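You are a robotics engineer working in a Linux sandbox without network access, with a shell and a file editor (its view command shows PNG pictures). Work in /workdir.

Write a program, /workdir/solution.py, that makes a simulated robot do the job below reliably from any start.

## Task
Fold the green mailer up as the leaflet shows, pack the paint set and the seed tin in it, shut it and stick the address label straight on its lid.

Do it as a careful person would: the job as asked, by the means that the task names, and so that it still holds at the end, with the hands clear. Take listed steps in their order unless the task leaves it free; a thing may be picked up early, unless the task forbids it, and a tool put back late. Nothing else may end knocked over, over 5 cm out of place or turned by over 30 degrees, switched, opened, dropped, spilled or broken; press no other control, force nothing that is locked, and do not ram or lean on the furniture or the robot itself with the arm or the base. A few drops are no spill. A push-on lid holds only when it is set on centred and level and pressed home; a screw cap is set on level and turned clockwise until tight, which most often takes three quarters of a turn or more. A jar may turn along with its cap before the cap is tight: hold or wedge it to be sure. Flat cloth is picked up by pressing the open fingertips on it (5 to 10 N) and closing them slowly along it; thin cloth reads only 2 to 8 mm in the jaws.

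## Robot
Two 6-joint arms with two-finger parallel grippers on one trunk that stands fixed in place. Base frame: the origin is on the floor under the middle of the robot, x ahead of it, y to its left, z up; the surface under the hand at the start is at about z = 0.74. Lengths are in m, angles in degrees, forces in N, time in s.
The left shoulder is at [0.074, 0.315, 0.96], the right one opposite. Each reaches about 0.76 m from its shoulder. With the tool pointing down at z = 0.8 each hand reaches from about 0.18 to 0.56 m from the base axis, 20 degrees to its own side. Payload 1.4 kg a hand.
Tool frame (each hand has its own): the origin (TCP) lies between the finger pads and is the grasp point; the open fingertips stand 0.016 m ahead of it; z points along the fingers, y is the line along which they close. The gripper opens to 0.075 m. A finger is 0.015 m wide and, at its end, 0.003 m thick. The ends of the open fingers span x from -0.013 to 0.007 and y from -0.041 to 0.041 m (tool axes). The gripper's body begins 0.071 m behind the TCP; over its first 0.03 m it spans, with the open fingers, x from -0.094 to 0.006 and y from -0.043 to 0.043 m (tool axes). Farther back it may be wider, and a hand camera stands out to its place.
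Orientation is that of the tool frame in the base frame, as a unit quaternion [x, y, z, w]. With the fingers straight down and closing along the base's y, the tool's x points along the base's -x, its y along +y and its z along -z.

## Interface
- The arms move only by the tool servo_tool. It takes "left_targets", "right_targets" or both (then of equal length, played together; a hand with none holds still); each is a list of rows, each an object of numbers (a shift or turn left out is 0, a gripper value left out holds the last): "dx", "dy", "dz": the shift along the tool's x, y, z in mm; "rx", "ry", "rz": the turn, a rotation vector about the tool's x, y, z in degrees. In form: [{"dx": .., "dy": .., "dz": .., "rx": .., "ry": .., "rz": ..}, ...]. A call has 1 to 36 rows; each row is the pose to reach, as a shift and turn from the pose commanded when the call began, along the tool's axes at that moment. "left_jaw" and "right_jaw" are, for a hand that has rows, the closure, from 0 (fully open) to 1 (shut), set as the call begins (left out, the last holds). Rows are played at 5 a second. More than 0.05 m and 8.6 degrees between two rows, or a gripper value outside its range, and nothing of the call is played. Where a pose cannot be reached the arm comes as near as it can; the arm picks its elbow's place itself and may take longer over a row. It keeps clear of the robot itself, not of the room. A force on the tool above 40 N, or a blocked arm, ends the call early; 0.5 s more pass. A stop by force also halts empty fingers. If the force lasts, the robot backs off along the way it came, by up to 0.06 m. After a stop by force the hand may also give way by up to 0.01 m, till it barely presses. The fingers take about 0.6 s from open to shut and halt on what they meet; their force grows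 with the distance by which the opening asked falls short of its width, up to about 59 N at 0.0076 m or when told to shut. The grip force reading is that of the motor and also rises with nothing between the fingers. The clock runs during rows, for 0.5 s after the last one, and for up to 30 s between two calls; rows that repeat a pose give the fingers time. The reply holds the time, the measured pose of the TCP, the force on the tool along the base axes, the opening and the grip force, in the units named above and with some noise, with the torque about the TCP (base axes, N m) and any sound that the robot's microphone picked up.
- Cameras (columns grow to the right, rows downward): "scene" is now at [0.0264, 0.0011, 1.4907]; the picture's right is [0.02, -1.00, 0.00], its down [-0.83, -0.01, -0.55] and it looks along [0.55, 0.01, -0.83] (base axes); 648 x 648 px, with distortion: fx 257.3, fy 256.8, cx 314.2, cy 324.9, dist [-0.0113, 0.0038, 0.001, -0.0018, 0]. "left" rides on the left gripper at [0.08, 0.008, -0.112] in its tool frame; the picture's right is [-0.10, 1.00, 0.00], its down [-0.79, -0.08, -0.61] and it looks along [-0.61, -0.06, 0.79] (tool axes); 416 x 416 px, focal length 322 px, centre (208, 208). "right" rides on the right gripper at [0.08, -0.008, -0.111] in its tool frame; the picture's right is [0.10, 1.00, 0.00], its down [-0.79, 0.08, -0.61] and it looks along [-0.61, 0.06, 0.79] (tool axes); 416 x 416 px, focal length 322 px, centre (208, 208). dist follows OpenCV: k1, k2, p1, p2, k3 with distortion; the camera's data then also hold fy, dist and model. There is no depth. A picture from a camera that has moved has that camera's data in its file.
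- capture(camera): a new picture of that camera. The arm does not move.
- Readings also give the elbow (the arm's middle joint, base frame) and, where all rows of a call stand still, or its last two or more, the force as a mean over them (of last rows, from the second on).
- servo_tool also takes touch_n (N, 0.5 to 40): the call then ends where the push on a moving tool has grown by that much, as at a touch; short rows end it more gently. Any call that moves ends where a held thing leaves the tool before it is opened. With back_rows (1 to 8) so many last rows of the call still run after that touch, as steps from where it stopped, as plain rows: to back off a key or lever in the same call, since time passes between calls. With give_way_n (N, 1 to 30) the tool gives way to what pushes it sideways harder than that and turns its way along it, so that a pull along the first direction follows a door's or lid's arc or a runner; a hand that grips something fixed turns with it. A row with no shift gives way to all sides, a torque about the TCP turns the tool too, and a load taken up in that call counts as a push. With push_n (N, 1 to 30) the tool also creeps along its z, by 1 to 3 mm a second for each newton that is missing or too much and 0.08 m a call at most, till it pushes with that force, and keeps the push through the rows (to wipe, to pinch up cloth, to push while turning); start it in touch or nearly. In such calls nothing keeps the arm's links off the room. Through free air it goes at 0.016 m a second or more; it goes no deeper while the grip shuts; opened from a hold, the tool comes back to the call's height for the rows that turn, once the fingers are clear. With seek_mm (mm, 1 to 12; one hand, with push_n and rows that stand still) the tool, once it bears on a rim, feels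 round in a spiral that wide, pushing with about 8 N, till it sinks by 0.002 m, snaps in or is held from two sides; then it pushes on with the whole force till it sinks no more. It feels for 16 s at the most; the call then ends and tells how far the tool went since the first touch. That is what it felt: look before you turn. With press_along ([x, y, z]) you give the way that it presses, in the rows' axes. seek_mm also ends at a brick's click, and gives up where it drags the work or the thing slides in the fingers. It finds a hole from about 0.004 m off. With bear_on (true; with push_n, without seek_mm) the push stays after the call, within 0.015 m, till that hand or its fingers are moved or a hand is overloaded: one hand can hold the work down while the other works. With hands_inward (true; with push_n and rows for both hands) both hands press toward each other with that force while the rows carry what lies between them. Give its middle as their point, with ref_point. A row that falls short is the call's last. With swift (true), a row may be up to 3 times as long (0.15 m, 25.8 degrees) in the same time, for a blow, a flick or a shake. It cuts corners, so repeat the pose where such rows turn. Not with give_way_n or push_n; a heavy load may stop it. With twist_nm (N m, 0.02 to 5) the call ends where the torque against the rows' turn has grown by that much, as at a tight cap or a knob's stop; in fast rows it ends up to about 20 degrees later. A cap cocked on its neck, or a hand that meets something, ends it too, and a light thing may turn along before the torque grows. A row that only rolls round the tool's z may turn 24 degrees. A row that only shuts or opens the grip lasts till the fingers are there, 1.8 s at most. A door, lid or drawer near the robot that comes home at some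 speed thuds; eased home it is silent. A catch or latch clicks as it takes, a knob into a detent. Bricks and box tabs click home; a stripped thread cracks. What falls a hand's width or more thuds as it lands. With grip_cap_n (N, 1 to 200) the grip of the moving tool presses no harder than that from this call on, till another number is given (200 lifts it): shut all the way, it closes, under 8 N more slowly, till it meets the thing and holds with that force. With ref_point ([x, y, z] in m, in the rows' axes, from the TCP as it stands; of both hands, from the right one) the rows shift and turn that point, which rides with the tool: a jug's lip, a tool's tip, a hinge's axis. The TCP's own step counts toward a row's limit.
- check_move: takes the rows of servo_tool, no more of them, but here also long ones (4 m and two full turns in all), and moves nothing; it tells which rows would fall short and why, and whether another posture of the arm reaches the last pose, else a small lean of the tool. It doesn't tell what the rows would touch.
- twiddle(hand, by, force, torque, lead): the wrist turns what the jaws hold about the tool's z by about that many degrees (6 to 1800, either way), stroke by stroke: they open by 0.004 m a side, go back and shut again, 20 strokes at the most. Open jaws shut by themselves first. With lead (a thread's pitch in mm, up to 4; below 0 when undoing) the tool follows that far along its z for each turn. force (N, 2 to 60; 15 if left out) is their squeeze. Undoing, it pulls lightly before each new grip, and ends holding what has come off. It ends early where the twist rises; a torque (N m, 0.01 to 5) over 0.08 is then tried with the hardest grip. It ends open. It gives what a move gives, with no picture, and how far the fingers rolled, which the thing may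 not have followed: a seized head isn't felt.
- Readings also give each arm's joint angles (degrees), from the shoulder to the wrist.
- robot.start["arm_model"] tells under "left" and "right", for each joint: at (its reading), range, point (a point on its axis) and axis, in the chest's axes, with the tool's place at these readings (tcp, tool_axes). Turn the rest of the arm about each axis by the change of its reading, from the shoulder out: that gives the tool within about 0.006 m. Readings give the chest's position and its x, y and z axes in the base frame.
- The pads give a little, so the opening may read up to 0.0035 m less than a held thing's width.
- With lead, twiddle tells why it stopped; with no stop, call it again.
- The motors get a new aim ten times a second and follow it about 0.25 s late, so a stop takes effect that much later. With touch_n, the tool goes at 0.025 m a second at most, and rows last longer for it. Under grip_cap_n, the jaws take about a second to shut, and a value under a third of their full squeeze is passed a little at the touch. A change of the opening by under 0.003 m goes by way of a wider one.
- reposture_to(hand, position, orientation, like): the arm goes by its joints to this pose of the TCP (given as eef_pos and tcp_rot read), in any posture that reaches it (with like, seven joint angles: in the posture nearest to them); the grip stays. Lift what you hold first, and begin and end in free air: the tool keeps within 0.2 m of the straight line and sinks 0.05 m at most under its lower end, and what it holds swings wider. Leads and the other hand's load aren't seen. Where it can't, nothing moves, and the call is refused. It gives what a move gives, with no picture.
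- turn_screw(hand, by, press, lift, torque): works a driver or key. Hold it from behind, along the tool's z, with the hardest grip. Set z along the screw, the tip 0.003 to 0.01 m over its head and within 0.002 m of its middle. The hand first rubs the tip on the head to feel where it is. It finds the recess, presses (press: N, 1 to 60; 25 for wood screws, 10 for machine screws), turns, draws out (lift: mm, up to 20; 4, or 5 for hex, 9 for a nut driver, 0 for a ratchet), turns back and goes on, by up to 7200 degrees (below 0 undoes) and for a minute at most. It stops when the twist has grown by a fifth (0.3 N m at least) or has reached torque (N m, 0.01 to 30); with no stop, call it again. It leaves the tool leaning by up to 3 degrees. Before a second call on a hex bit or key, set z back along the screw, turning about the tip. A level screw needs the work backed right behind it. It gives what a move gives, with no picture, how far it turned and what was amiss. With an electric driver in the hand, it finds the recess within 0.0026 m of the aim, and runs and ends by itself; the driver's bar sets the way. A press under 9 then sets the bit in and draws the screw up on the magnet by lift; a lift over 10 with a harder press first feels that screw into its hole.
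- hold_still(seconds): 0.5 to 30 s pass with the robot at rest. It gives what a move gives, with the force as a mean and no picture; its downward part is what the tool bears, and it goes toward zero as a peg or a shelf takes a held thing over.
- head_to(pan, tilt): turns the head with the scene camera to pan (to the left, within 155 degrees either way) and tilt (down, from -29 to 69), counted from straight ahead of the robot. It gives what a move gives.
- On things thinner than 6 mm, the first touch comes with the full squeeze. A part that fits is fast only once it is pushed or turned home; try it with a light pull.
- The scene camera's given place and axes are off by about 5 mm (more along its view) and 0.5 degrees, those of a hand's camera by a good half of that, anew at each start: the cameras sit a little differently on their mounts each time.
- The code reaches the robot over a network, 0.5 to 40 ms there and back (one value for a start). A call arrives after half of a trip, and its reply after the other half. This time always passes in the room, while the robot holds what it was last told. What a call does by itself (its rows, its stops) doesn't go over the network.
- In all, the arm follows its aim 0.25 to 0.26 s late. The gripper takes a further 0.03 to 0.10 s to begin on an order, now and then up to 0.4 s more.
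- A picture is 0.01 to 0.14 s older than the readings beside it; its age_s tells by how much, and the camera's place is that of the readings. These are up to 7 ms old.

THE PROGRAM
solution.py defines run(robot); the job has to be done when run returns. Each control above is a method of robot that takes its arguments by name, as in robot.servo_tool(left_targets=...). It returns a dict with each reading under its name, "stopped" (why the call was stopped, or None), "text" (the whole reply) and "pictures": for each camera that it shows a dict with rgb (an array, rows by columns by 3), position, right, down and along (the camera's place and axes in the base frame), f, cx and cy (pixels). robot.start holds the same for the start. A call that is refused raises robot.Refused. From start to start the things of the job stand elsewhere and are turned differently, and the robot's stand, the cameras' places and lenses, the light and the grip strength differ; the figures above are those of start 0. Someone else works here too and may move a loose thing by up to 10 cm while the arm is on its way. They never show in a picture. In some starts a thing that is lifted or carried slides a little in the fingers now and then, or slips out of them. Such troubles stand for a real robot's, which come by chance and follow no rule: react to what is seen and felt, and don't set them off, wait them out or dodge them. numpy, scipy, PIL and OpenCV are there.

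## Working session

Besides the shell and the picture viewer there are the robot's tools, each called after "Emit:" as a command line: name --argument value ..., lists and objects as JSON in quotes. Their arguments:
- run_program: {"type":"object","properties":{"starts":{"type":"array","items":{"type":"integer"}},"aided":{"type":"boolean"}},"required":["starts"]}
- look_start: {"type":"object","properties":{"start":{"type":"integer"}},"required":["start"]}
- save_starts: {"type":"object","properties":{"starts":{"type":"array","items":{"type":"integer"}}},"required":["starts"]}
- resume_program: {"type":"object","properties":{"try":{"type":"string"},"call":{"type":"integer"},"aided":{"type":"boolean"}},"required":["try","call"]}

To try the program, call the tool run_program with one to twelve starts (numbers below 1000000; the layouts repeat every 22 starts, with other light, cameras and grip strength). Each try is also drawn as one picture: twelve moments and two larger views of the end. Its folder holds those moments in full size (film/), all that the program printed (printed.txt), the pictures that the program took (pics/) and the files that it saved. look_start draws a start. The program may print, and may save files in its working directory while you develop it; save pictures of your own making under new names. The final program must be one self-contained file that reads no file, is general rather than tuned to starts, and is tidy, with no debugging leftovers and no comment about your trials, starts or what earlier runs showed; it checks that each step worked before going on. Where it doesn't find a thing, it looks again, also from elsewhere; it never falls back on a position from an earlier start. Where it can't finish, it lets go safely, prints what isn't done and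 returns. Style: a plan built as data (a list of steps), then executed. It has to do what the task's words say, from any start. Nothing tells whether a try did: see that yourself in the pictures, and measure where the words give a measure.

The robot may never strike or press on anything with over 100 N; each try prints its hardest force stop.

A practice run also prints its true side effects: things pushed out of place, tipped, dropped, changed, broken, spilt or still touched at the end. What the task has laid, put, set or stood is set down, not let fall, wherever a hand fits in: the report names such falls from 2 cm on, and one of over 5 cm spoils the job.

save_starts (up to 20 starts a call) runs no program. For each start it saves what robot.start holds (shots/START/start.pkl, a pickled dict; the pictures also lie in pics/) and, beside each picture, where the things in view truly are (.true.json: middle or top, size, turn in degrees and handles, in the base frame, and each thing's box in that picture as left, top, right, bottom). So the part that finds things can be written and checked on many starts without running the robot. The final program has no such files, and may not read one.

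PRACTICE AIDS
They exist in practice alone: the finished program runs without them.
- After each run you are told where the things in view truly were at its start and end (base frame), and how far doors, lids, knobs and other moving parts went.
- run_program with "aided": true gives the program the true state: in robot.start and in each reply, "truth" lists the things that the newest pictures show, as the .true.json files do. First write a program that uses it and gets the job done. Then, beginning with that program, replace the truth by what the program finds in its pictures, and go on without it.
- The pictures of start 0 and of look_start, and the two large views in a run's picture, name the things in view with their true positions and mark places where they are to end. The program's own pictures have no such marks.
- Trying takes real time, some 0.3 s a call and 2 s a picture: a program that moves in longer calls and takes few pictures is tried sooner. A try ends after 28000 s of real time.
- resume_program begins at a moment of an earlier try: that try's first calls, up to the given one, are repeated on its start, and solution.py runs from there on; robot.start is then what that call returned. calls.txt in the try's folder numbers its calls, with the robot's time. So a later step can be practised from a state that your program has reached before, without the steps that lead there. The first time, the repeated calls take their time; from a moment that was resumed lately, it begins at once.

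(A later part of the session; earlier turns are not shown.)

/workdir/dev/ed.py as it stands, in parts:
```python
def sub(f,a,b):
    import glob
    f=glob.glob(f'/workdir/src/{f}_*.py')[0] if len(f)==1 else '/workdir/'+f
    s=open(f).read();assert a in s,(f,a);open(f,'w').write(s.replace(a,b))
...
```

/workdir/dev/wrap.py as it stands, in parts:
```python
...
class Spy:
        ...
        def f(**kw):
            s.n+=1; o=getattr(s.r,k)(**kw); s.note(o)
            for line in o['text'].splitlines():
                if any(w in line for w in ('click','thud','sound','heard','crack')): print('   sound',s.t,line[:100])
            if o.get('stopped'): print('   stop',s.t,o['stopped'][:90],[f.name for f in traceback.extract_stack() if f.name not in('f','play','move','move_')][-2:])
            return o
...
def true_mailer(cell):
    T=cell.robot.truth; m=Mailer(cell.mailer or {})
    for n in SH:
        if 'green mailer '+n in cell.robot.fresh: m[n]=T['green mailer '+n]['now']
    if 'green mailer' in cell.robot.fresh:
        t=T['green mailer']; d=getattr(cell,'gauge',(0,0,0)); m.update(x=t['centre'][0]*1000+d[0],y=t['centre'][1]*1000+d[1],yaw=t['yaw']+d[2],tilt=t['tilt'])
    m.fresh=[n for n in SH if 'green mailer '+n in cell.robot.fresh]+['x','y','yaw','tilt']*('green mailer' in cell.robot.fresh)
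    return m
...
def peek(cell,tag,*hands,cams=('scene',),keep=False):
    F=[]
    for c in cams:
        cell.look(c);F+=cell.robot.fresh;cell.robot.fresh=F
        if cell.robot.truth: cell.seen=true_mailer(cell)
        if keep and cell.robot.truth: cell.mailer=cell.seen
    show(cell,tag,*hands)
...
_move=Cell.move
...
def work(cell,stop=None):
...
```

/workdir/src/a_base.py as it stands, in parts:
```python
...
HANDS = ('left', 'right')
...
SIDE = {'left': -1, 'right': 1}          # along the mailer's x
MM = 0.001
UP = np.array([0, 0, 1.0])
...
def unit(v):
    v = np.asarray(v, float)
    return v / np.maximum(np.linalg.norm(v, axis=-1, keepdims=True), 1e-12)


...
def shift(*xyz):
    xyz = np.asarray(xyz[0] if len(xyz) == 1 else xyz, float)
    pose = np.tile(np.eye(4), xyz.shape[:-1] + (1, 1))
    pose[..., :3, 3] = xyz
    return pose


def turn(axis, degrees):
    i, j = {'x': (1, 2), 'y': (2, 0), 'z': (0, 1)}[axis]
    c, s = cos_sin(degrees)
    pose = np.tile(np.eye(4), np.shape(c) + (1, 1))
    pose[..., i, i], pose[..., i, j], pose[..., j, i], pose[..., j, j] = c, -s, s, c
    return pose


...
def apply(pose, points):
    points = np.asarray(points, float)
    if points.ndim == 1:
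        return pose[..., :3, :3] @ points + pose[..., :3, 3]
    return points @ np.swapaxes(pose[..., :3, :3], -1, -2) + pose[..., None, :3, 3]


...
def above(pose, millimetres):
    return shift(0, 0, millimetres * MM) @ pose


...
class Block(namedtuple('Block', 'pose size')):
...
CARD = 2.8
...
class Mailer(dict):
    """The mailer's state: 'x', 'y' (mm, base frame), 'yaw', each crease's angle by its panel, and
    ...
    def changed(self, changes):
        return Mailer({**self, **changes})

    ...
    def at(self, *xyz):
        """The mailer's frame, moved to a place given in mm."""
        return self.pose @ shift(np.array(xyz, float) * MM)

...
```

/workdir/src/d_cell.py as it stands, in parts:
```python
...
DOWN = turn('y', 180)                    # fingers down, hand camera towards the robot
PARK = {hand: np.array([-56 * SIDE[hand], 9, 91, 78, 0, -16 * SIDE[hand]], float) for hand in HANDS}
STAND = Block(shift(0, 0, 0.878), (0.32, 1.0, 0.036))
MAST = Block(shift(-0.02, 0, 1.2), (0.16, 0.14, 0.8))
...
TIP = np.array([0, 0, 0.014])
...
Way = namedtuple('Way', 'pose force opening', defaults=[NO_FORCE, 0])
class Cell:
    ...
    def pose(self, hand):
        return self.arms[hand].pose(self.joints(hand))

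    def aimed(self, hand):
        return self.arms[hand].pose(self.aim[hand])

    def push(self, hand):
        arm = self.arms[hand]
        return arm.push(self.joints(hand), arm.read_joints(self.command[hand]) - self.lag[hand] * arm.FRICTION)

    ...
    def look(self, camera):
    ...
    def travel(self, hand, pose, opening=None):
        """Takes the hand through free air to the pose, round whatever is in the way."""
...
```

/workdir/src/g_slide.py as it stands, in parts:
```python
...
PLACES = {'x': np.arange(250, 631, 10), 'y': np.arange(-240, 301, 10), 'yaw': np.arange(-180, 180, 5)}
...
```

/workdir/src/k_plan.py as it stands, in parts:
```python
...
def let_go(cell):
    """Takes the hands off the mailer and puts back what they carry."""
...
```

```bash
cd /workdir; cat src/k_plan.py; cat dev/wrap.py dev/common.py dev/build.py dev/all.py
```

```text
# ----------------------------------------------------------------------------------------- plan

# Where the mailer should lie: about this x (mm) and yaw, and so far (mm) from the table's edge.
Station = namedtuple('Station', 'x yaw footing')
NEAR, REARING, FOLDING, SHUTTING = Station(345, -90, 15), Station(405, -85, 105), Station(405, -90, 70), Station(430, -90, 70)

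# creases: for each, the least angle that shows success, and the usual one. proof: a further test.
# needs: earlier steps that must still hold. hides: creases out of sight afterwards. ease: the strain
# above which a better place for the mailer is sought. Unless `vital`, a failed step is passed over.
Step = namedtuple('Step', 'what action args station creases needs proof hides ease vital',
                  defaults=[(), None, {}, (), lambda cell: True, (), 1.2, True])


def make_plan():
    wings = [hand + ' lid wing' for hand in HANDS]
    plan = [
        Step('find everything on the table', survey),
        *[Step(f'calibrate the {hand} arm', calibrate, [hand]) for hand in HANDS],
        Step('prise a lid wing up', prise_wing, ['left'], NEAR, {wings[0]: (14, 25)}),
        Step('crease the front wall', crease_front, ['left'], REARING, {FRONT: (20, 36)}, ['prise a lid wing up'], ease=1.8),
        Step('crease the back wall', raise_back, ['left'], FOLDING, {BACK: (28, 45)}, ['prise a lid wing up'], ease=1.8),
        Step('stand the front wall up', stand_front, ['left'], FOLDING, {FRONT: (74, 83)}),
        Step('stand the back wall up', stand_back, ['left'], FOLDING, {BACK: (74, 83), 'lid': (-20, 4)}, ease=1.5),
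        *[Step(f'fold the {hand} {end} ear in', fold_ear, [hand, end + ' wall'], FOLDING, {f'{hand} {end} ear': (70, 82)})
          for hand in HANDS for end in ('back', 'front')],
        *[Step(f'prise the {hand} side up', prise_side, [hand], FOLDING, {hand + ' inner wall': (11, 20)}) for hand in HANDS]]
    for hand in HANDS:
        outer, top, inner, *ears = side_panels(hand)
        plan += [
            Step(f'raise the {hand} side', raise_side, [hand], FOLDING, {outer: (35, 50), top: (0, 37), inner: (10, 27)},
                 [*[f'fold the {ear} in' for ear in ears], f'prise the {hand} side up']),
            Step(f'roll the {hand} side in', roll_side, [hand], FOLDING, {outer: (75, 90), top: (0, 90), inner: (65, 90)}, ease=1.6),
            Step(f"click the {hand} side's tabs home", seat_side, [hand], proof=lambda cell, inner=inner: inner in cell.locked, vital=False)]
    for name in GIFTS:
        plan += [
            Step(f'find the {name}', locate, ['left', name], proof=lambda cell, name=name: name in cell.found),
            Step(f'bring the {name} within reach', draw_nearer, ['left', name], needs=[f'find the {name}'],
                 proof=partial(within_reach, hand='left', name=name)),
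            Step(f'pack the {name}', pack, ['left', name], SHUTTING, needs=[f'bring the {name} within reach'],
                 proof=lambda cell, name=name: name in cell.packed, ease=1.6)]
    return plan + [
        *[Step(f'fold the {wing} in', fold_wing, [hand], SHUTTING, {wing: (78, 88)}, ease=2) for hand, wing in zip(HANDS, wings)],
        Step('crease the tuck flap', fold_flap, ['left'], SHUTTING, {FLAP: (35, 52), 'lid': (-20, 0)}, ease=2),
        Step('lower the lid', lower_lid, ['left'], SHUTTING, {'lid': (35, 48)}, [f'fold the {wing} in' for wing in wings], ease=2),
        Step('tuck the flap in', tuck_flap, ['left'], None, {'lid': (64, 75), FLAP: (0, 97)}, hides=[FLAP, FRONT, BACK, *wings]),
        Step('press the lid shut', press_lid, ['left'], None, {'lid': (86, 94), FLAP: (0, 86)}),
        Step('find the label', locate_label, ['right'], proof=lambda cell: LABEL in cell.found),
        Step('stick the label on the lid', stick_label, ['right'], SHUTTING, needs=['find the label'], ease=1.5),
        Step('press the label down', press_label, [], SHUTTING, ease=2, vital=False),
        Step('leave the lid shut', press_lid, ['left'], None, {'lid': (86, 94)}, proof=lambda cell: cell.mailer['lid'] >= 86)]


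def imagined(cell, mailer):
    twin = copy(cell)
    twin.mailer = mailer
    return twin


def choose_place(cell, step, strain_here):
    """Where the mailer should lie for the step, which is rehearsed at the likeliest places."""
    mailer, station = cell.mailer, step.station
    least = cell.table_edge / MM + station.footing

    def oddness(x, y, yaw):
        return ((x - max(station.x, least)) / 70) ** 2 + ((y + 10) / 200) ** 2 + (wrap(yaw - station.yaw) / 45) ** 2 + lack(x, least - 15, least)

    odd = oddness(mailer['x'], mailer['y'], mailer['yaw'])
    if strain_here < step.ease and odd < 0.3:
        return mailer
    places = np.stack(np.meshgrid(*PLACES.values(), indexing='ij'), -1).reshape(-1, 3)
    odds = oddness(*places.T) + lack(clearances(cell)[0].ravel(), 0.002, 0.025) ** 2
    best, least_cost, fresh = mailer, strain_here + odd - 0.2, np.ones(len(places), bool)
    for count in range(40):
        number = np.where(fresh, odds, np.inf).argmin()
        if odds[number] > least_cost or count > 0 and least_cost < step.ease + count / 12:
            break
        there = mailer.changed(dict(zip(PLACES, map(float, places[number]))))
        cost = next(step.action(imagined(cell, there), *step.args)) + odds[number]
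        if cost < least_cost:
            best, least_cost = there, cost
        fresh &= np.linalg.norm((places - places[number]) / (28, 45, 9), axis=1) > 1 + count / 30
    return best


def let_go(cell):
    """Takes the hands off the mailer and puts back what they carry."""
    for hand in HANDS:
        with suppress(Trouble, cell.robot.Refused):
            cell.move({hand: [cell.pose(hand)]}, jaws={} if hand in cell.taken_from else {hand: min(cell.grip(hand) + 15, OPEN)})
            if not cell.idle(hand):
                pose, arm = cell.pose(hand), cell.arms[hand]
                exits = np.array([above(pose, up) @ shift(0, 0, -back * MM) for up, back in ((40, 0), (25, 25), (5, 40), (15, 0))])
                q = arm.joints(exits)
                cell.move({hand: [exits[np.where(arm.slack(q) > 1, cell.room(hand, q, 0, cell.mailer), -1).argmax()]]})
    for hand, way in list(cell.taken_from.items()):
        with suppress(Trouble, cell.robot.Refused):
            if cell.grip(hand) > 10 or way.opening < OPEN:
                cell.travel(hand, above(way.pose, 40))
                cell.move({hand: [way]})
            cell.release(hand, way.opening)
            cell.move({hand: [cell.aimed(hand) @ shift(0, 0, -0.04)]})


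class Foreman:
    """Carries a plan out, checking each step and trying it again where it has failed."""

    TRIES = 4

    def __init__(self, cell, plan):
        self.cell, self.steps = cell, {step.what: step for step in plan}
        self.tried, self.finished, self.failures = set(), set(), Counter()

    def bent(self, step):
        return all(self.cell.mailer[name] >= least for name, (least, _) in step.creases.items())

    def holds(self, step):
        if step.proof is not Step._field_defaults['proof']:
            return step.proof(self.cell)
        return step.what in (self.tried if step.creases else self.finished) and self.bent(step)

    def prepare(self, step):
        """The step's action, planned and ready, with the mailer at a place that suits it."""
        action = step.action(self.cell, *step.args)
        worst = next(action)
        if step.station and (place := choose_place(self.cell, step, worst)) is not self.cell.mailer:
            slide(self.cell, place)
            action = step.action(self.cell, *step.args)
            worst = next(action)
        if worst > 5:
            raise Trouble('the hands have no room for it')
        return action

    def act(self, step):
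        action = self.prepare(step)
        self.tried.add(step.what)
        perform(action)
        self.finished.add(step.what)

    def inspect(self, step):
        """Matches the pictures with the mailer as the step should leave it, failing that as it was before."""
        cell, before = self.cell, self.cell.mailer
        cell.mailer = before.changed({name: usual for name, (_, usual) in step.creases.items() if step.what in self.tried})
        views = watch(cell)
        observe(cell, views, step.hides)
        if self.bent(step):
            cell.locked.update(step.hides)
        else:
            cell.mailer = before.changed({key: cell.mailer[key] for key in PLACES})
            observe(cell, views)

    def attempt(self, step):
        for part in [self.act] + [self.inspect] * bool(step.creases or step.station):
            try:
                part(step)
            except (Trouble, self.cell.robot.Refused) as trouble:
                print(f'While trying to {step.what}: {trouble}')
                let_go(self.cell)

    def ensure(self, step):
        """Whether the step holds in the end."""
        while not self.holds(step):
            if self.failures[step.what] >= self.TRIES or any(
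                    not self.ensure(need) and need.vital for need in map(self.steps.get, step.needs)):
                return False
            if not self.holds(step):
                self.attempt(step)
                self.failures[step.what] += not self.holds(step)
        return True

    def carry_out(self):
        """Gives the steps that are not done."""
        undone = list(self.steps)
        for step in self.steps.values():
            if self.ensure(step):
                undone.remove(step.what)
            elif step.vital:
                break
        return undone


def run(robot):
    cell = Cell(robot)
    undone = Foreman(cell, make_plan()).carry_out()
    let_go(cell)
    with suppress(Trouble, robot.Refused):
        cell.park()
    print('Not done: ' + '; '.join(undone) if undone else 'The mailer is folded, packed, shut and labelled.')

# ===== development wrapper =====
import pickle, sys, traceback, base64, zlib, time
np.set_printoptions(suppress=True, linewidth=200, precision=1)
SH={'front wall':'F','back wall':'B','lid':'lid','tuck flap':'tuck'}
for s_ in HANDS:
    for n_,k_ in (('front ear','fe'),('back ear','be'),('outer wall','o'),('wall top','t'),('inner wall','i'),('lid wing','w')): SH[s_+' '+n_]=s_[0].upper()+k_
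class Spy:
    def __init__(s, r): s.r=r; s.start=r.start; s.Refused=r.Refused; s.n=0; s.truth={}; s.pics=[]; s.t=0; s.fresh=[]; s.note(r.start)
    def note(s, o):
        s.t=o.get('t',s.t)
        if o.get('truth') is not None:
            s.fresh=[t['name'] for t in o['truth']]
            for t in o['truth']: s.truth[t['name']]=t
    def __getattr__(s, k):
        def f(**kw):
            s.n+=1; o=getattr(s.r,k)(**kw); s.note(o)
            for line in o['text'].splitlines():
                if any(w in line for w in ('click','thud','sound','heard','crack')): print('   sound',s.t,line[:100])
            if o.get('stopped'): print('   stop',s.t,o['stopped'][:90],[f.name for f in traceback.extract_stack() if f.name not in('f','play','move','move_')][-2:])
            return o
        return f
def true_mailer(cell):
    T=cell.robot.truth; m=Mailer(cell.mailer or {})
    for n in SH:
        if 'green mailer '+n in cell.robot.fresh: m[n]=T['green mailer '+n]['now']
    if 'green mailer' in cell.robot.fresh:
        t=T['green mailer']; d=getattr(cell,'gauge',(0,0,0)); m.update(x=t['centre'][0]*1000+d[0],y=t['centre'][1]*1000+d[1],yaw=t['yaw']+d[2],tilt=t['tilt'])
    m.fresh=[n for n in SH if 'green mailer '+n in cell.robot.fresh]+['x','y','yaw','tilt']*('green mailer' in cell.robot.fresh)
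    return m
LAST=Mailer()
def brief(m):
    c=[n for n in ('x','y','yaw','tilt',*SH) if n in m.fresh and abs(m[n]-LAST[n])>1.4];LAST.update({n:m[n] for n in c})
    return ' '.join(f"{SH.get(n,n)}={m[n]:.0f}" for n in c)
def show(cell, tag='', *hands):
    s=f"{cell.robot.t:.0f} #{cell.robot.n} {tag} "; I=inverse(cell.mailer.pose)
    for h in hands:
        s+=f"{h[0]}{np.round(apply(I@cell.pose(h),TIP)/MM).astype(int).tolist()} e{np.round(I[:3,:3]@(apply(cell.pose(h),TIP)-apply(cell.aimed(h),TIP))/MM).astype(int).tolist()} F{np.round(I[:3,:3]@cell.push(h),1).tolist()} w{cell.grip(h):.0f} "
    print((s+(brief(true_mailer(cell)) if cell.robot.truth else '')).replace(', ',','))
_look=Cell.look
def look_(s,c):
    v=_look(s,c); s.robot.pics.append(dict(n=s.robot.n,cam=c,picture={k:x for k,x in v.lens.items() if k!='rgb'},pose=v.pose,balls=[s.arms[h].balls(s.joints(h),s.grip(h)) for h in HANDS],mailer=dict(s.mailer or {}),true=dict(true_mailer(s)),truth=dict(s.robot.truth),fresh=s.robot.fresh,tool={h:s.pose(h) for h in HANDS})); return v
Cell.look=look_
def plain(v):
    if isinstance(v,Mailer): return ('@M',{k:float(x) for k,x in v.items()})
    if isinstance(v,Block): return ('@B',plain(v.pose),plain(v.size))
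    if isinstance(v,Arm): return ('@A','left' if v.foot[1,3]>0 else 'right',plain(v.error))
    if isinstance(v,Way): return ('@W',*map(plain,v))
    if isinstance(v,set): return ('@S',sorted(v))
    if isinstance(v,np.ndarray): return ('@N',v.tolist())
    if isinstance(v,np.generic): return v.item()
    if isinstance(v,dict): return {k:plain(x) for k,x in v.items()}
    if isinstance(v,(list,tuple,set)): return [plain(x) for x in v]
    return v
def rich(v):
    if isinstance(v,tuple):
        if v[0]=='@M': return Mailer(v[1])
        if v[0]=='@B': return Block(rich(v[1]),rich(v[2]))
        if v[0]=='@W': return Way(*map(rich,v[1:]))
        if v[0]=='@S': return set(v[1])
        if v[0]=='@N': return np.array(v[1])
        a=Arm(v[1]); a.error=rich(v[2]); return a
    if isinstance(v,dict): return {k:rich(x) for k,x in v.items()}
    if isinstance(v,list): return [rich(x) for x in v]
    return v
def mark(cell,name):
    open(f'mark_{name}.txt','w').write(repr((cell.robot.n,plain({k:v for k,v in cell.__dict__.items() if k not in('robot','reply')}))))
    show(cell,'== '+str(name))
final_run=run
def run(robot):
    spy=Spy(robot); out=sys.stdout; sys.stdout=open('out.txt','w',buffering=1)
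    try:
        if MARK:
            cell=Cell.__new__(Cell); cell.__dict__.update(rich(MARK[1])); cell.__dict__.setdefault("clicks",0); cell.unsure=set(cell.__dict__.get("unsure",HANDS)); cell.locked=set(cell.__dict__.get("locked",[])); cell.robot=spy; cell.reply=robot.start; spy.n=MARK[0]
            if 'left_eef_pos' not in robot.start: cell.wait(0.5)
        else: cell=Cell(spy)
        main(cell)
    except Exception: print([(f.name,f.lineno) for f in traceback.extract_tb(sys.exc_info()[2])][1:], repr(sys.exc_info()[1])[:400])
    sys.stdout.close(); sys.stdout=out
    pickle.dump(spy.pics,open('views.pkl','wb'))
def peek(cell,tag,*hands,cams=('scene',),keep=False):
    F=[]
    for c in cams:
        cell.look(c);F+=cell.robot.fresh;cell.robot.fresh=F
        if cell.robot.truth: cell.seen=true_mailer(cell)
        if keep and cell.robot.truth: cell.mailer=cell.seen
    show(cell,tag,*hands)
def att(cell,pose):
    R=inverse(cell.mailer.pose)[:3,:3]@pose[:3,:3];z=-R[:,2]
    return f"[lean{np.degrees(np.arccos(min(1,z[2]))):.0f}@{np.degrees(np.arctan2(z[1],z[0])):.0f} cam@{np.degrees(np.arctan2(R[1,0],R[0,0])):.0f}]"
def told(cell,tag,plan):
    ways,hold,c=plan;A=[att(cell,w.pose) for w in ways]
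    print(tag,f'strain {c:.2f} hold',att(cell,hold.pose),(apply(inverse(cell.mailer.pose)@hold.pose,TIP)/MM).round()[:2],'push',*[a for i,a in enumerate(A) if i==0 or a!=A[i-1]]);return ways,hold
def terms(cell,hand,way,mailer,others):
    arm,o=cell.arms[hand],cell.arms[OTHER[hand]];q=arm.joints(way.pose);led=q+arm.lead(q,way.force)
    s=np.minimum(q-arm.LOW,arm.HIGH-q);c,r=arm.balls(np.nan_to_num(q),0);add=np.r_[np.repeat([0.1,0.016,0.011,0.005],2),np.zeros(len(r)-8)]
    G={'table':c[:,2]-TABLE+add-r,**{k:b.distance(c)-r for k,b in cell.blocks.items()},**{SH.get(n,n):mailer.distance(c,[p for p in PANELS if p!=n])+add-r for n in PANELS}}
    k=min(G,key=lambda k:G[k].min())
    ap=min([min(cell.apart({hand:q,OTHER[hand]:o.joints(w.pose)},dict(left=0,right=0)),cell.apart({hand:led,OTHER[hand]:o.joints(w.pose)+o.lead(o.joints(w.pose),w.force)},dict(left=0,right=0))) for w in others]+[1])
    return f"{att(cell,way.pose)} J{s.argmin()+1}:{s.min():.0f} {k}#{G[k].argmin()}:{G[k].min()/MM:.0f} ap{ap/MM:.0f} sag{np.linalg.norm((arm.read_pose(led)-arm.read_pose(q))[:3,3])/MM:.0f}"
_pp=plan_pair
def plan_pair(cell,hand,touches,*a,**k):
    ways,hold,c=_pp(cell,hand,touches,*a,**k)
    C=[strain(cell,hand,w.pose[None],w.force,[t.mailer],[hold])[0] for w,t in zip(ways,touches)]
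    for i in sorted(np.argsort(C)[-2:]):
        if C[i]>0.6: print(f'   way{i} {C[i]:.1f}',terms(cell,hand,ways[i],touches[i].mailer,[hold]))
    C=[strain(cell,OTHER[hand],hold.pose[None],hold.force,[t.mailer],ways)[0] for t in touches[k.get('held',slice(None))]];i=np.argmax(C)
    if C[i]>0.6: print(f'   hold{i} {C[i]:.1f}',terms(cell,OTHER[hand],hold,touches[i].mailer,ways))
    told(cell,sys._getframe(2).f_code.co_name,(ways,hold,c))
    return ways,hold,c
def told(cell,tag,plan):
    ways,hold,c=plan;A=[att(cell,ways[i].pose) for i in np.linspace(0,len(ways)-1,4).astype(int)]
    print(tag,f'strain {c:.2f} hold',att(cell,hold.pose),(apply(inverse(cell.mailer.pose)@hold.pose,TIP)/MM).round()[:2],'push',*[a for i,a in enumerate(A) if i==0 or a!=A[i-1]]);return ways,hold

DETAIL=[]
_move=Cell.move
def move_(s,ways,*a,**k):
    _move(s,ways,*a,**k);who=sys._getframe(1).f_code.co_name;up=sys._getframe(2).f_code.co_name
    if any(d in (who,up,NOW[0]) for d in DETAIL): peek(s,' .'+who,*ways,cams=list(ways))
    else: s.robot.fresh=[];show(s,' .'+who,*ways)
Cell.move=move_
_wait=Cell.wait
def wait_(s,t):
    _wait(s,t)
    if t>1 and s.mailer: peek(s,' .wait',*HANDS,cams=['scene',*HANDS] if NOW[0] in DETAIL else [NOW[1]])
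Cell.wait=wait_
NOW=['','scene']
_observe=observe
def observe(cell,views=None,hidden=()):
    _observe(cell,views,hidden);T={};m=cell.mailer
    for p in cell.robot.pics[-3:]:
        p['watch']=f'{NOW[0]}{cell.robot.n}'
        T.update({n:v for n,v in p['true'].items() if n in('x','y','yaw') and 'green mailer' in p['fresh'] or 'green mailer '+n in p['fresh']})
    c=[n for n in ('x','y','yaw',*SH) if abs(m[n]-SEEN[n])>3];SEEN.update({n:m[n] for n in c})
    print('  seen',*[f'{SH.get(n,n)}={m[n]:.0f}' for n in c],'|',*[f'{SH.get(n,n)}{m[n]-T[n]:+.0f}' for n in T if abs(wrap(m[n]-T[n]))>5])
SEEN=Mailer()
_choose=choose_place
def choose_place(cell,step,c):
    t=time.process_time();out=sys.stdout;sys.stdout=open('/dev/null','w')
    try: p=_choose(cell,step,c)
    finally: sys.stdout=out
    print(f'  strain {c:.1f}',*([] if p is cell.mailer else ['-> slide',*[round(p[k]) for k in PLACES]]),f'({time.process_time()-t:.0f}s)'*(time.process_time()-t>1));return p
choose_place_=choose_place
_attempt=Foreman.attempt
def attempt_(s,step):
    c=s.cell;NOW[:]=step.action.__name__,(step.args[0] if step.args else 'scene')
    c.boss=[s.tried,s.finished,TOP[0]];name=f'{c.robot.n}'
    open(f'mark_{name}.txt','w').write(repr((c.robot.n,plain({k:v for k,v in c.__dict__.items() if k not in('robot','reply')}))))
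    print(f'== {c.robot.t:.0f}s #{name}',NOW[0],*step.args,'RETRY'*(step.what in s.tried))
    _attempt(s,step)
    if step.action is survey and c.mailer and 'green mailer' in c.robot.truth:
        t=c.robot.truth['green mailer'];m=c.mailer;c.gauge=(m['x']-t['centre'][0]*1000,m['y']-t['centre'][1]*1000,0);print('  gauge',np.round(c.gauge),'edge',round(c.table_edge,3),list(c.blocks))
    if step.action is calibrate: print('  .',c.arms[step.args[0]].error.round(1))
    if not s.holds(step): print('  FAILED')
Foreman.attempt=attempt_
TOP=['']
def work(cell,stop=None):
    f=Foreman(cell,make_plan());names=list(f.steps)
    if hasattr(cell,'boss'): f.tried,f.finished,first=cell.boss;names=names[names.index(first):]
    for n in names:
        TOP[0]=n
        if not f.ensure(f.steps[n]):
            print('GAVE UP',n)
            if f.steps[n].vital: break
        if stop and stop in n: return
    else: print('ALL DONE',round(cell.robot.t),'cpu',round(time.process_time()))
    let_go(cell);watch(cell);cell.park()
def upright(cell,hand,point):
    d=point[:2]-cell.arms[hand].foot[:2,3]
    return shift(point)@turn('z',np.degrees(np.arctan2(d[1],d[0])))@DOWN@turn('y',-np.clip((np.linalg.norm(d)-0.36)*150,8,40))@shift(0,0,-0.016)
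def drag(cell,goal,spots={'left':(-125,20),'right':(125,20)}):
    goal=cell.mailer.changed(goal)
    P={h:upright(cell,h,cell.mailer.at(*spots[h],CARD)[:3,3]) for h in HANDS};F=np.array([0,0,-5.])
    G={h:upright(cell,h,goal.at(*spots[h],CARD)[:3,3]) for h in HANDS};D={h:F+2.8*unit(apply(G[h],TIP)-apply(P[h],TIP)) for h in HANDS}
    for h in HANDS: cell.travel(h,above(P[h],20),0)
    cell.move({h:[P[h],Way(P[h],F),Way(P[h],D[h]),Way(G[h],D[h])] for h in HANDS},speed=0.04)
    cell.move({h:[cell.pose(h),above(cell.pose(h),30)] for h in HANDS})
    cell.mailer=goal
QUIET=[]
def probe(cell,tag,hand):
    if not any(tag.startswith(q) for q in QUIET): peek(cell,tag,hand,cams=[hand])
def do(cell,name,f,*a):
    f(cell,*a);k=len(cell.robot.pics);V=watch(cell);T={}
    cell.mailer=m=fit_mailer(V,cell.mailer,[n for n in STEP_TO if 'top' not in n and n not in cell.locked])
    for p in cell.robot.pics[k:]:
        p['watch']=name
        T.update({n:v for n,v in p['true'].items() if n in('x','y','yaw') and 'green mailer' in p['fresh'] or 'green mailer '+n in p['fresh']})
    if not T: cell.mailer=Mailer(p['mailer'])
    mark(cell,name);print('     misfit',*[f'{SH.get(n,n)}{m[n]-T[n]:+.0f}' for n in T if abs(m[n]-T[n])>4])
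def true_block(cell,name):
    if name not in cell.robot.truth: return cell.blocks[name]
    t=cell.robot.truth[name];g=cell.gauge
    return Block(shift(np.array(t['centre'])+(g[0]*MM,g[1]*MM,0))@turn('z',t['yaw']),tuple(t['size']))
import sys,glob
# build.py experiment [run mark]
src=''.join(open(f).read() for f in sorted(glob.glob('/workdir/src/*.py')))
mark='None'
if len(sys.argv)>2:
    d=glob.glob(f'/workdir/runs/{sys.argv[2]}*')[0];mark=open(f'{d}/mark_{sys.argv[3]}.txt').read();print(d.split('/')[-1],'call',mark[1:mark.index(',')])
open('/workdir/solution.py','w').write(src+open('/workdir/dev/wrap.py').read()+f'\nnan=np.nan\nMARK={mark}\n'+open('/workdir/dev/common.py').read()+open(f'/workdir/dev/{sys.argv[1]}.py').read())
compile(open('/workdir/solution.py').read(),'s','exec')
def main(cell): work(cell)
```

```bash
cd /workdir; ls; cat v.sh w.sh s.sh o.sh; ls tries 2>/dev/null | tail -15; cat dev/ed.py
```

```text
dev
o.sh
pics
runs
s.sh
shots
solution.py
src
src_v1
start0
tmp
tools_montage.py
v.sh
w.sh
# compact log
grep -v ' \.\|strain.*hold\|  way\|  hold' $1 | sed 's/^== [0-9]*s /\n/' | tr -s ' ' | awk 'BEGIN{RS="";FS="\n"}{gsub(/\n/,"");print}' | cut -c1-${2:-260}
# troubles only
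for d in runs/$1*; do echo "### ${d#runs/}"; sh v.sh $d/out.txt 2000 | grep -v calibrate | grep 'While\|FAILED\|GAVE\|Error\|ALL DONE\|RETRY' | sed 's/While trying to [^:]*:/!!/g' | cut -c1-${2:-300} | head -${3:-4}; done
# section of a log: run mark
awk -v m="#$2 " '/^== /{p=index($0,m)>0} p' runs/$1*/out.txt | cut -c1-${3:-170}
cat $(ls -d /workdir/runs/* | tail -1)/out.txt
def sub(f,a,b):
    import glob
    f=glob.glob(f'/workdir/src/{f}_*.py')[0] if len(f)==1 else '/workdir/'+f
    s=open(f).read();assert a in s,(f,a);open(f,'w').write(s.replace(a,b))
def put(f,name,text):
    """replace the top-level def"""
    import glob,re
    f=glob.glob(f'/workdir/src/{f}_*.py')[0] if len(f)==1 else '/workdir/'+f
    s=open(f).read();m=re.search(r'^def '+name+r'\(.*?(?=^\n\n\S|\Z)',s,re.S|re.M)
    text=text.strip('\n')+'\n'
    s=s[:m.start()]+text+s[m.end():] if m else s+'\n\n'+text
    open(f,'w').write(s)
```

```bash
cd /workdir; ls runs | tail -16; sh s.sh 071_start8 644 150; sh s.sh 071_start8 778 150; sh s.sh 071_start8 825 150
```

```text
070_start6
070_start7
070_start8
070_start9
071_start0
071_start1
071_start10
071_start11
071_start2
071_start3
071_start4
071_start5
071_start6
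071_start7
071_start8
071_start9
== 1157s #644 prise_side left 
  strain 0.1 
1173 #650  .press r[41,-2,4] e[1,-2,-1] F[0.1,-0.0,-14.8] w0 
1180 #654  .prise l[-212,0,5] e[0,-5,0] F[1.7,0.6,-4.3] w30 
1182 #656  .prise l[-203,2,7] e[8,-3,2] F[9.3,0.4,-0.9] w31 r[38,-3,5] e[-2,-3,-1] F[-3.2,0.1,-15.1] w0 
1183 #658  .prise l[-200,3,17] e[5,-1,3] F[10.1,0.5,-0.8] w31 
1184 #660  .prise l[-196,3,24] e[6,-1,2] F[10.0,0.4,-1.9] w31 
1184 #662  .prise l[-194,3,30] e[6,-2,1] F[9.7,0.1,-2.4] w31 
1185 #664  .prise l[-193,2,34] e[5,-2,0] F[9.6,-0.0,-2.7] w31 
1186 #666  .prise l[-191,2,38] e[5,-2,1] F[9.7,0.0,-3.5] w31 
1187 #668  .prise l[-190,2,40] e[4,-2,0] F[9.5,-0.3,-3.2] w31 
1187 #670  .prise l[-188,2,43] e[4,-2,1] F[9.9,0.0,-4.2] w31 
1188 #672  .prise l[-184,2,47] e[5,-2,3] F[10.1,0.4,-5.3] w30 
1189 #674  .prise l[-181,2,51] e[5,-2,3] F[9.8,0.4,-6.4] w30 
1190 #676  .prise l[-175,2,56] e[7,-2,5] F[9.7,0.7,-7.7] w30 
1194 #678  .wait l[-174,2,56] e[8,-2,6] F[9.6,0.8,-8.1] w30 r[39,-3,5] e[-1,-3,-1] F[-3.3,0.2,-15.1] w0 y=1 F=79 Lt=8 Li=47 Rfe=88
1198 #680  .prise l[-227,4,28] e[-1,0,0] F[0.0,-0.0,0.0] w30 r[42,-2,4] e[2,-2,-1] F[-0.0,-0.2,-14.8] w0 
1200 #682  .prise l[-212,1,5] e[0,-3,0] F[1.8,0.6,-4.2] w30 
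1202 #684  .prise l[-198,2,7] e[13,-2,3] F[7.8,0.4,-0.8] w30 r[39,-3,5] e[-1,-3,-1] F[-3.2,0.0,-15.1] w0 
1203 #686  .prise l[-196,2,20] e[9,-2,6] F[9.0,1.1,-2.8] w30 
1204 #688  .prise l[-191,2,31] e[11,-2,5] F[8.8,0.9,-4.0] w31 
1204 #690  .prise l[-172,2,39] e[25,-2,4] F[5.0,0.3,-2.8] w30 
1205 #692  .prise l[-163,-1,42] e[30,-5,0] F[2.7,-0.1,-1.2] w30 
1210 #694  .wait l[-163,-1,42] e[30,-5,1] F[2.7,-0.1,-1.2] w30 r[39,-3,5] e[-1,-3,-1] F[-3.2,0.0,-15.1] w0 Lo=3 Lt=12 Li=49
1213 #696  .prise l[-228,4,21] e[0,0,1] F[0.2,0.2,-0.5] w30 r[42,-2,4] e[2,-2,-1] F[-0.1,-0.2,-14.8] w0 
1216 #698  .unpress r[41,1,31] e[1,1,1] F[-0.2,-0.1,-0.2] w0 
  seen y=2 Li=21 Ri=-4 |
== 1310s #778 raise_side left 
raise_side strain 0.28 hold [lean20@-60 cam@-76] [30. -0.] push [lean60@-167 cam@-84] [lean70@-158 cam@-70] [lean60@-154 cam@-62]
  strain 0.3 
1329 #784  .press r[31,-2,5] e[1,-2,-2] F[0.2,-0.1,-14.6] w0 
1335 #788  .follow l[-236,-1,7] e[1,-1,-1] F[-0.4,-0.2,0.2] w0 
1336 #790  .follow l[-209,-1,10] e[0,0,1] F[-0.1,0.0,0.1] w0 
1338 #792  .follow l[-187,-1,42] e[1,-1,2] F[0.9,0.5,1.1] w0 
1339 #794  .follow l[-168,0,66] e[1,0,1] F[1.6,0.9,0.8] w0 
1340 #796  .follow l[-141,-1,85] e[2,-1,3] F[1.4,-0.1,-0.4] w0 
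1341 #798  .follow l[-112,-1,93] e[2,-1,5] F[1.1,0.1,-1.7] w0 
1343 #800  .follow l[-82,-1,92] e[4,-1,6] F[0.0,0.1,-1.6] w0 
1344 #802  .follow l[-67,-2,83] e[3,-2,0] F[0.8,0.1,-2.6] w0 
1344 #804  .follow l[-64,-2,76] e[1,-2,-2] F[0.8,0.1,-3.9] w0 
1345 #806  .follow l[-66,-1,72] e[-1,-1,-2] F[0.9,0.3,-4.3] w0 
1346 #808  .follow l[-79,-1,69] e[-2,-1,-4] F[-0.0,-0.2,-4.4] w0 
1347 #810  .follow l[-93,-1,69] e[-1,-1,-2] F[-0.2,-0.3,-5.7] w0 
1356 #812  .wait l[-93,-1,69] e[-1,-1,-2] F[-0.1,-0.3,-5.7] w0 r[32,-2,4] e[2,-2,-2] F[0.2,-0.2,-14.5] w0 Lo=70 Lt=12 Li=98 Ro=0
1358 #814  .stroke l[-149,1,80] e[-1,1,0] F[0.3,-0.1,-0.3] w0 
1360 #816  .unpress r[30,1,32] e[0,1,0] F[-0.2,0.3,-0.3] w0 
  seen Lfe=93 Lo=44 Lt=37 | Li-34 Lt+34
== 1371s #825 roll_side left 
  strain 0.6 
1376 #829  .roll_side r[79,0,66] e[1,-3,-1] F[-0.5,0.6,-6.3] w61 
1383 #833  .follow l[-153,-1,56] e[0,0,1] F[0.6,0.3,-0.8] w42 
1385 #835  .follow l[-113,-3,65] e[0,-1,-1] F[0.9,0.1,-1.0] w42 
1386 #837  .follow l[-86,-4,60] e[1,-2,-2] F[-0.2,-0.3,-1.9] w42 
1387 #839  .roll_side r[78,0,61] e[-1,0,2] F[0.0,0.3,-7.7] w40 
1389 #841  .follow l[-92,-5,50] e[-6,-4,-7] F[-0.9,-0.4,-3.5] w37 
1390 #843  .follow l[-89,-3,52] e[-3,-2,-1] F[-1.0,1.8,-4.8] w33 
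1391 #845  .follow l[-88,-3,49] e[-1,-2,-1] F[-3.8,0.6,-3.5] w28 
1392 #847  .follow l[-89,-3,45] e[-3,-1,-1] F[-3.3,0.5,-1.6] w22 
1393 #849  .follow l[-85,-1,44] e[1,1,2] F[0.3,1.0,-1.3] w20 
1394 #851  .follow l[-82,4,30] e[2,6,8] F[0.8,1.7,-3.2] w28 
1407 #855  .wait l[-89,3,29] e[-6,5,6] F[2.0,2.2,-4.3] w8 r[79,0,58] e[0,0,-1] F[0.2,0.0,-7.2] w28 y=16 F=87 Lfe=90 Lbe=90 Lo=90 Lt=58 Li=122 Rbe=88 R
1410 #859  .unpress l[-86,-2,92] e[-2,0,-1] F[0.0,-0.3,0.4] w30 
1412 #861  .unpress r[78,0,85] e[-1,0,1] F[0.1,0.1,-0.1] w29 
  seen x=405 y=17 F=84 B=84 lid=-3 Lfe=100 Lbe=105 Lt=90 Li=25 Rfe=84 | tuck+5 Lfe+11 Lbe+22 Li-54 Lt+57
  seen Lbe=12 Lo=49 Lt=37 Li=155 | Lfe+12 Lbe-70 Li+76
  FAILED
```

```bash
cd /workdir; grep -A5 'prise_side' runs/071_start3/out.txt | grep -v 'strain\|press' | cut -c1-120 | head -24; for s in 4 6 7 10 11; do grep -A5 'prise_side' runs/071_start$s/out.txt | grep -v 'strain\|press\|--' | cut -c1-70 | head -8; done
```

```text
== 942s #539 prise_side left 
962 #549  .prise l[-207,1,5] e[4,-3,1] F[1.1,0.5,-3.7] w30 
964 #551  .prise l[-202,1,7] e[9,-3,2] F[9.3,0.5,-0.8] w30 r[40,-4,5] e[0,-4,-1] F[-3.2,0.3,-15.0] w0 
965 #553  .prise l[-197,2,18] e[8,-2,3] F[9.8,0.5,-0.6] w30 
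--
== 1011s #602 prise_side right 
1031 #612  .prise r[223,1,5] e[12,-4,0] F[-4.4,1.0,-6.1] w30 
1033 #614  .prise r[201,4,8] e[-10,0,3] F[-9.1,0.3,-0.9] w30 l[-39,-5,4] e[1,-5,-2] F[3.3,0.3,-14.8] w0 
1034 #616  .prise r[196,6,19] e[-9,2,4] F[-9.5,0.2,-0.9] w31 
--
== 1079s #659 prise_side right RETRY
1101 #671  .prise r[221,5,9] e[10,1,4] F[-4.0,0.6,-7.9] w30 
1103 #673  .prise r[160,13,20] e[-51,9,16] F[-0.6,-0.1,-0.9] w30 l[-38,-2,4] e[2,-2,-2] F[3.3,0.0,-14.7] w0 
1107 #675  .wait l[-38,-2,4] e[2,-2,-2] F[3.3,0.1,-14.7] w0 r[160,13,20] e[-51,8,16] F[-0.5,-0.1,-1.0] w30 
--
== 1139s #696 prise_side right RETRY
1161 #706  .prise r[221,4,9] e[10,0,4] F[-3.7,0.6,-8.1] w30 
1163 #708  .prise r[160,15,23] e[-51,10,18] F[-1.0,0.1,-2.6] w30 l[-39,-4,4] e[1,-4,-2] F[3.3,0.3,-15.0] w0 
1167 #710  .wait l[-39,-4,4] e[1,-4,-2] F[3.3,0.3,-15.0] w0 r[161,15,23] e[-51,11,18] F[-1.1,0.1,-2.6] w30 
--
== 1198s #731 prise_side right RETRY
1221 #741  .prise r[222,5,9] e[10,1,4] F[-4.0,0.5,-7.9] w30 
1222 #743  .prise r[160,13,21] e[-51,9,16] F[-0.9,0.4,-1.8] w30 l[-39,-5,4] e[1,-5,-2] F[3.2,0.1,-14.9] w0 
1227 #745  .wait l[-39,-5,4] e[1,-5,-2] F[3.2,0.1,-14.8] w0 r[160,13,21] e[-51,9,16] F[-0.9,0.4,-1.8] w30 
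== 1424s #800 prise_side left 
1444 #812  .prise l[-209,2,5] e[2,-2,0] F[1.8,0.2,-3.4] w30 
1446 #814  .prise l[-202,2,8] e[9,-2,3] F[9.4,0.5,-1.8] w31 r[40,-3,4]
1447 #816  .prise l[-198,3,18] e[7,-2,3] F[9.8,0.5,-1.3] w31 
== 1498s #873 prise_side right 
   stop 1517.5 stopped in row 4 (right hand): the force on the tool pa
1522 #887  .prise r[222,-1,7] e[11,-4,0] F[-5.3,5.2,-12.4] w30 
1524 #889  .prise r[202,0,10] e[-10,-3,3] F[-10.4,3.3,-4.5] w31 l[-35,
== 1102s #621 prise_side left 
1124 #631  .prise l[-215,0,4] e[-4,-4,0] F[2.7,0.6,-4.0] w30 
1126 #633  .prise l[-202,2,7] e[9,-2,2] F[9.7,0.5,-0.9] w31 r[19,-2,5]
1127 #635  .prise l[-196,4,18] e[8,-1,4] F[9.9,0.5,-1.0] w31 
== 1174s #686 prise_side right 
1191 #694  .prise r[222,2,6] e[11,-2,1] F[-4.3,0.9,-6.7] w30 
1193 #696  .prise r[205,4,8] e[-6,0,3] F[-9.9,0.5,-2.2] w31 l[-38,-5,5
1194 #698  .prise r[200,6,18] e[-5,2,3] F[-10.5,0.3,-0.9] w31 
== 1101s #609 prise_side left 
1119 #619  .prise l[-220,1,5] e[-9,-3,0] F[3.6,0.4,-4.2] w30 
1121 #621  .prise l[-202,2,7] e[9,-2,2] F[9.4,0.1,-0.8] w30 r[39,-4,5]
1122 #623  .prise l[-197,4,18] e[8,-1,4] F[9.7,0.2,-1.0] w31 
== 1168s #678 prise_side right 
1191 #686  .slide l[-165,9,8] e[0,4,3] F[-1.4,3.3,-7.0] w0 r[83,-28,8]
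1193 #688  .slide l[-163,10,40] e[1,0,2] F[0.2,1.0,-2.1] w0 r[84,-27,4
  seen x=416 y=63 yaw=-98 B=76 Li=30 |
== 919s #513 prise_side left 
939 #523  .prise l[-210,3,5] e[2,-2,0] F[1.2,0.2,-3.3] w30 
941 #525  .prise l[-204,4,7] e[7,-1,2] F[9.5,0.1,-0.1] w31 r[19,-1,5] 
942 #527  .prise l[-199,4,17] e[6,0,3] F[10.2,0.3,-0.1] w31 
== 990s #580 prise_side right 
1008 #590  .prise r[220,2,5] e[9,-3,1] F[-3.3,0.5,-4.4] w30 
1010 #592  .prise r[199,2,7] e[-12,-3,2] F[-8.8,0.2,-0.6] w31 l[-43,-4
1011 #594  .prise r[193,3,17] e[-12,-1,3] F[-8.9,0.3,-0.3] w31 
== 1030s #573 prise_side left 
1052 #583  .prise l[-220,1,6] e[-9,-3,1] F[3.6,0.5,-5.0] w30 
1054 #585  .prise l[-201,3,8] e[10,-1,3] F[9.1,0.1,-0.9] w31 r[40,-2,5
1055 #587  .prise l[-197,4,18] e[8,-1,3] F[9.7,0.1,-0.2] w31 
== 1106s #644 prise_side right 
1128 #654  .prise r[221,0,5] e[10,-3,0] F[-3.9,1.8,-6.5] w30 
1130 #656  .prise r[203,1,8] e[-9,-3,2] F[-9.6,1.4,-2.6] w30 l[-39,-2,
1131 #658  .prise r[201,1,16] e[-4,-3,1] F[-10.4,1.2,-0.9] w30 
```

```bash
cd /workdir; sh s.sh 071_start3 602 150 | tail -22; sh s.sh 071_start3 659 150 | tail -4; sh v.sh runs/071_start7/out.txt 200 | grep prise_side
```

```text
1031 #612  .prise r[223,1,5] e[12,-4,0] F[-4.4,1.0,-6.1] w30 
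1033 #614  .prise r[201,4,8] e[-10,0,3] F[-9.1,0.3,-0.9] w30 l[-39,-5,4] e[1,-5,-2] F[3.3,0.3,-14.8] w0 
1034 #616  .prise r[196,6,19] e[-9,2,4] F[-9.5,0.2,-0.9] w31 
1035 #618  .prise r[193,6,28] e[-9,1,4] F[-9.3,0.1,-2.7] w31 
1036 #620  .prise r[190,5,34] e[-8,1,2] F[-8.9,-0.3,-2.8] w31 
1037 #622  .prise r[188,5,39] e[-7,1,1] F[-8.5,-0.3,-3.5] w31 
1038 #624  .prise r[156,-4,44] e[-37,-8,3] F[-1.5,0.4,-0.7] w30 
1042 #626  .wait l[-41,-5,4] e[-1,-5,-2] F[3.2,-0.0,-14.6] w0 r[154,-3,45] e[-39,-7,4] F[-1.1,0.4,-0.9] w30 y=-28 Lt=-1
1046 #628  .prise r[228,3,20] e[1,-1,-1] F[0.1,-0.3,1.2] w30 l[-44,-4,3] e[-4,-4,-3] F[0.3,-0.0,-14.5] w0 
1048 #630  .prise r[223,2,5] e[12,-3,0] F[-3.9,0.9,-6.4] w30 
1050 #632  .prise r[197,2,8] e[-14,-2,3] F[-7.2,0.4,-0.8] w31 l[-41,-5,4] e[-1,-5,-2] F[3.3,0.1,-14.7] w0 
1051 #634  .prise r[195,2,19] e[-10,-2,4] F[-8.8,0.9,-1.8] w31 
1052 #636  .prise r[193,2,27] e[-9,-2,2] F[-8.6,0.2,-1.8] w31 
1052 #638  .prise r[191,2,32] e[-9,-2,1] F[-8.3,-0.1,-2.0] w31 
1053 #640  .prise r[189,2,37] e[-8,-2,1] F[-8.3,0.1,-2.8] w31 
1054 #642  .prise r[161,-2,44] e[-34,-6,5] F[-2.5,0.4,-1.5] w30 
1058 #644  .wait l[-41,-5,4] e[-1,-5,-2] F[3.3,0.0,-14.7] w0 r[155,0,46] e[-39,-4,7] F[-1.4,0.4,-1.6] w30 
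1062 #646  .prise r[229,4,20] e[2,0,-1] F[0.1,-0.2,0.8] w30 l[-44,-4,3] e[-4,-4,-3] F[0.3,0.1,-14.6] w0 
1065 #648  .unpress l[-41,1,31] e[0,1,1] F[0.3,-0.0,-0.3] w0 
  seen y=-27 F=80 Li=21 |
  seen | Ri-5
  FAILED
1125 #687  .unpress l[-42,2,32] e[-1,2,1] F[0.3,-0.1,-0.4] w0 
  seen Ri=-3 |
  seen |
  FAILED
#609 prise_side left  strain 0.1  seen y=33 yaw=-91 Li=24 |
#678 prise_side right  strain 3.4 -> slide 410 70 -100 (2s) seen x=416 y=63 yaw=-98 B=76 Li=30 | seen | seen | FAILED
#750 prise_side right RETRY strain 0.6  seen y=69 Ri=21 |
```

```bash
cd /workdir; python3 - <<'E'
import sys;sys.path.insert(0,'dev')
from ed import *
sub('d',"STAND = Block(shift(0, 0, 0.878), (0.32, 1.0, 0.036))","STAND = Block(shift(0, 0, 0.796), (0.325, 1.0, 0.2))")
E
cat > dev/s1.py <<'E'
def main(cell):
    work(cell,'calibrate the right')
    peek(cell,'start');m0=true_mailer(cell)
    V=[(20,0,5,.06),(10,0,5,.06),(0,0,5,.06),(20,0,10,.06),(20,0,5,.025),(20,40,5,.06),(35,0,5,.06),(-12,0,5,.06),(20,0,2.5,.06),(5,40,7,.06)]
    for k,(tilt,op,N,speed) in enumerate(V):
        m=true_mailer(cell);cell.mailer=Mailer({k_:m[k_] for k_ in PLACES})
        sg=1 if m['x']<m0['x'] else -1; sy=1 if m['yaw']<m0['yaw'] else -1
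        d=dict(x=40*sg,y=0,yaw=8*sy)
        path=[cell.mailer.changed({k_:m[k_]+d[k_]*f for k_ in d}) for f in np.linspace(0,1,5)]
        ways={}
        try:
            for hand in HANDS:
                arm=cell.arms[hand];tips=np.array([s.at(SIDE[hand]*125,-10,CARD)[:3,3] for s in path]);x,y,_=(tips-arm.foot[:3,3]).T
                P=shift(tips)@turn('z',np.degrees(np.arctan2(y,x)))@DOWN@turn('y',-tilt)@shift(0,0,-16*MM)
                pulls=.5*N*unit(np.gradient(tips,axis=0))
                ways[hand]=[Way(P[0]),Way(P[0],-N*UP),*map(Way,P,pulls-N*UP)]
                cell.travel(hand,above(P[0],20),op)
            _move(cell,ways,speed=speed)
            F=[cell.push(h) for h in HANDS];E=[(apply(cell.pose(h),TIP)-apply(cell.aimed(h),TIP))/MM for h in HANDS]
            _move(cell,{hand:[cell.pose(hand),above(cell.pose(hand),30)] for hand in HANDS})
        except Trouble as t: print(V[k],str(t)[:60]);let_go(cell);continue
        cell.look('scene');n=true_mailer(cell)
        print('>',V[k],[round((n[k_]-m[k_])/(d[k_] or 1),2) for k_ in d],*[f.round(1) for f in F],*[e.round() for e in E])
E
python3 dev/build.py s1; cat dev/layouts.txt | cut -c1-200 | head -24
```

```text
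{0: {'edge': 0.23800000000000043, 'mailer': ('@M', {'x': 427.0, 'y': 67.0, 'yaw': -109.0}), 'blocks': {'leaflet': ('@B', ('@N', [[0.9361168066628592, 0.08715574274765817, 0.34071865342161006, 0.854506
```

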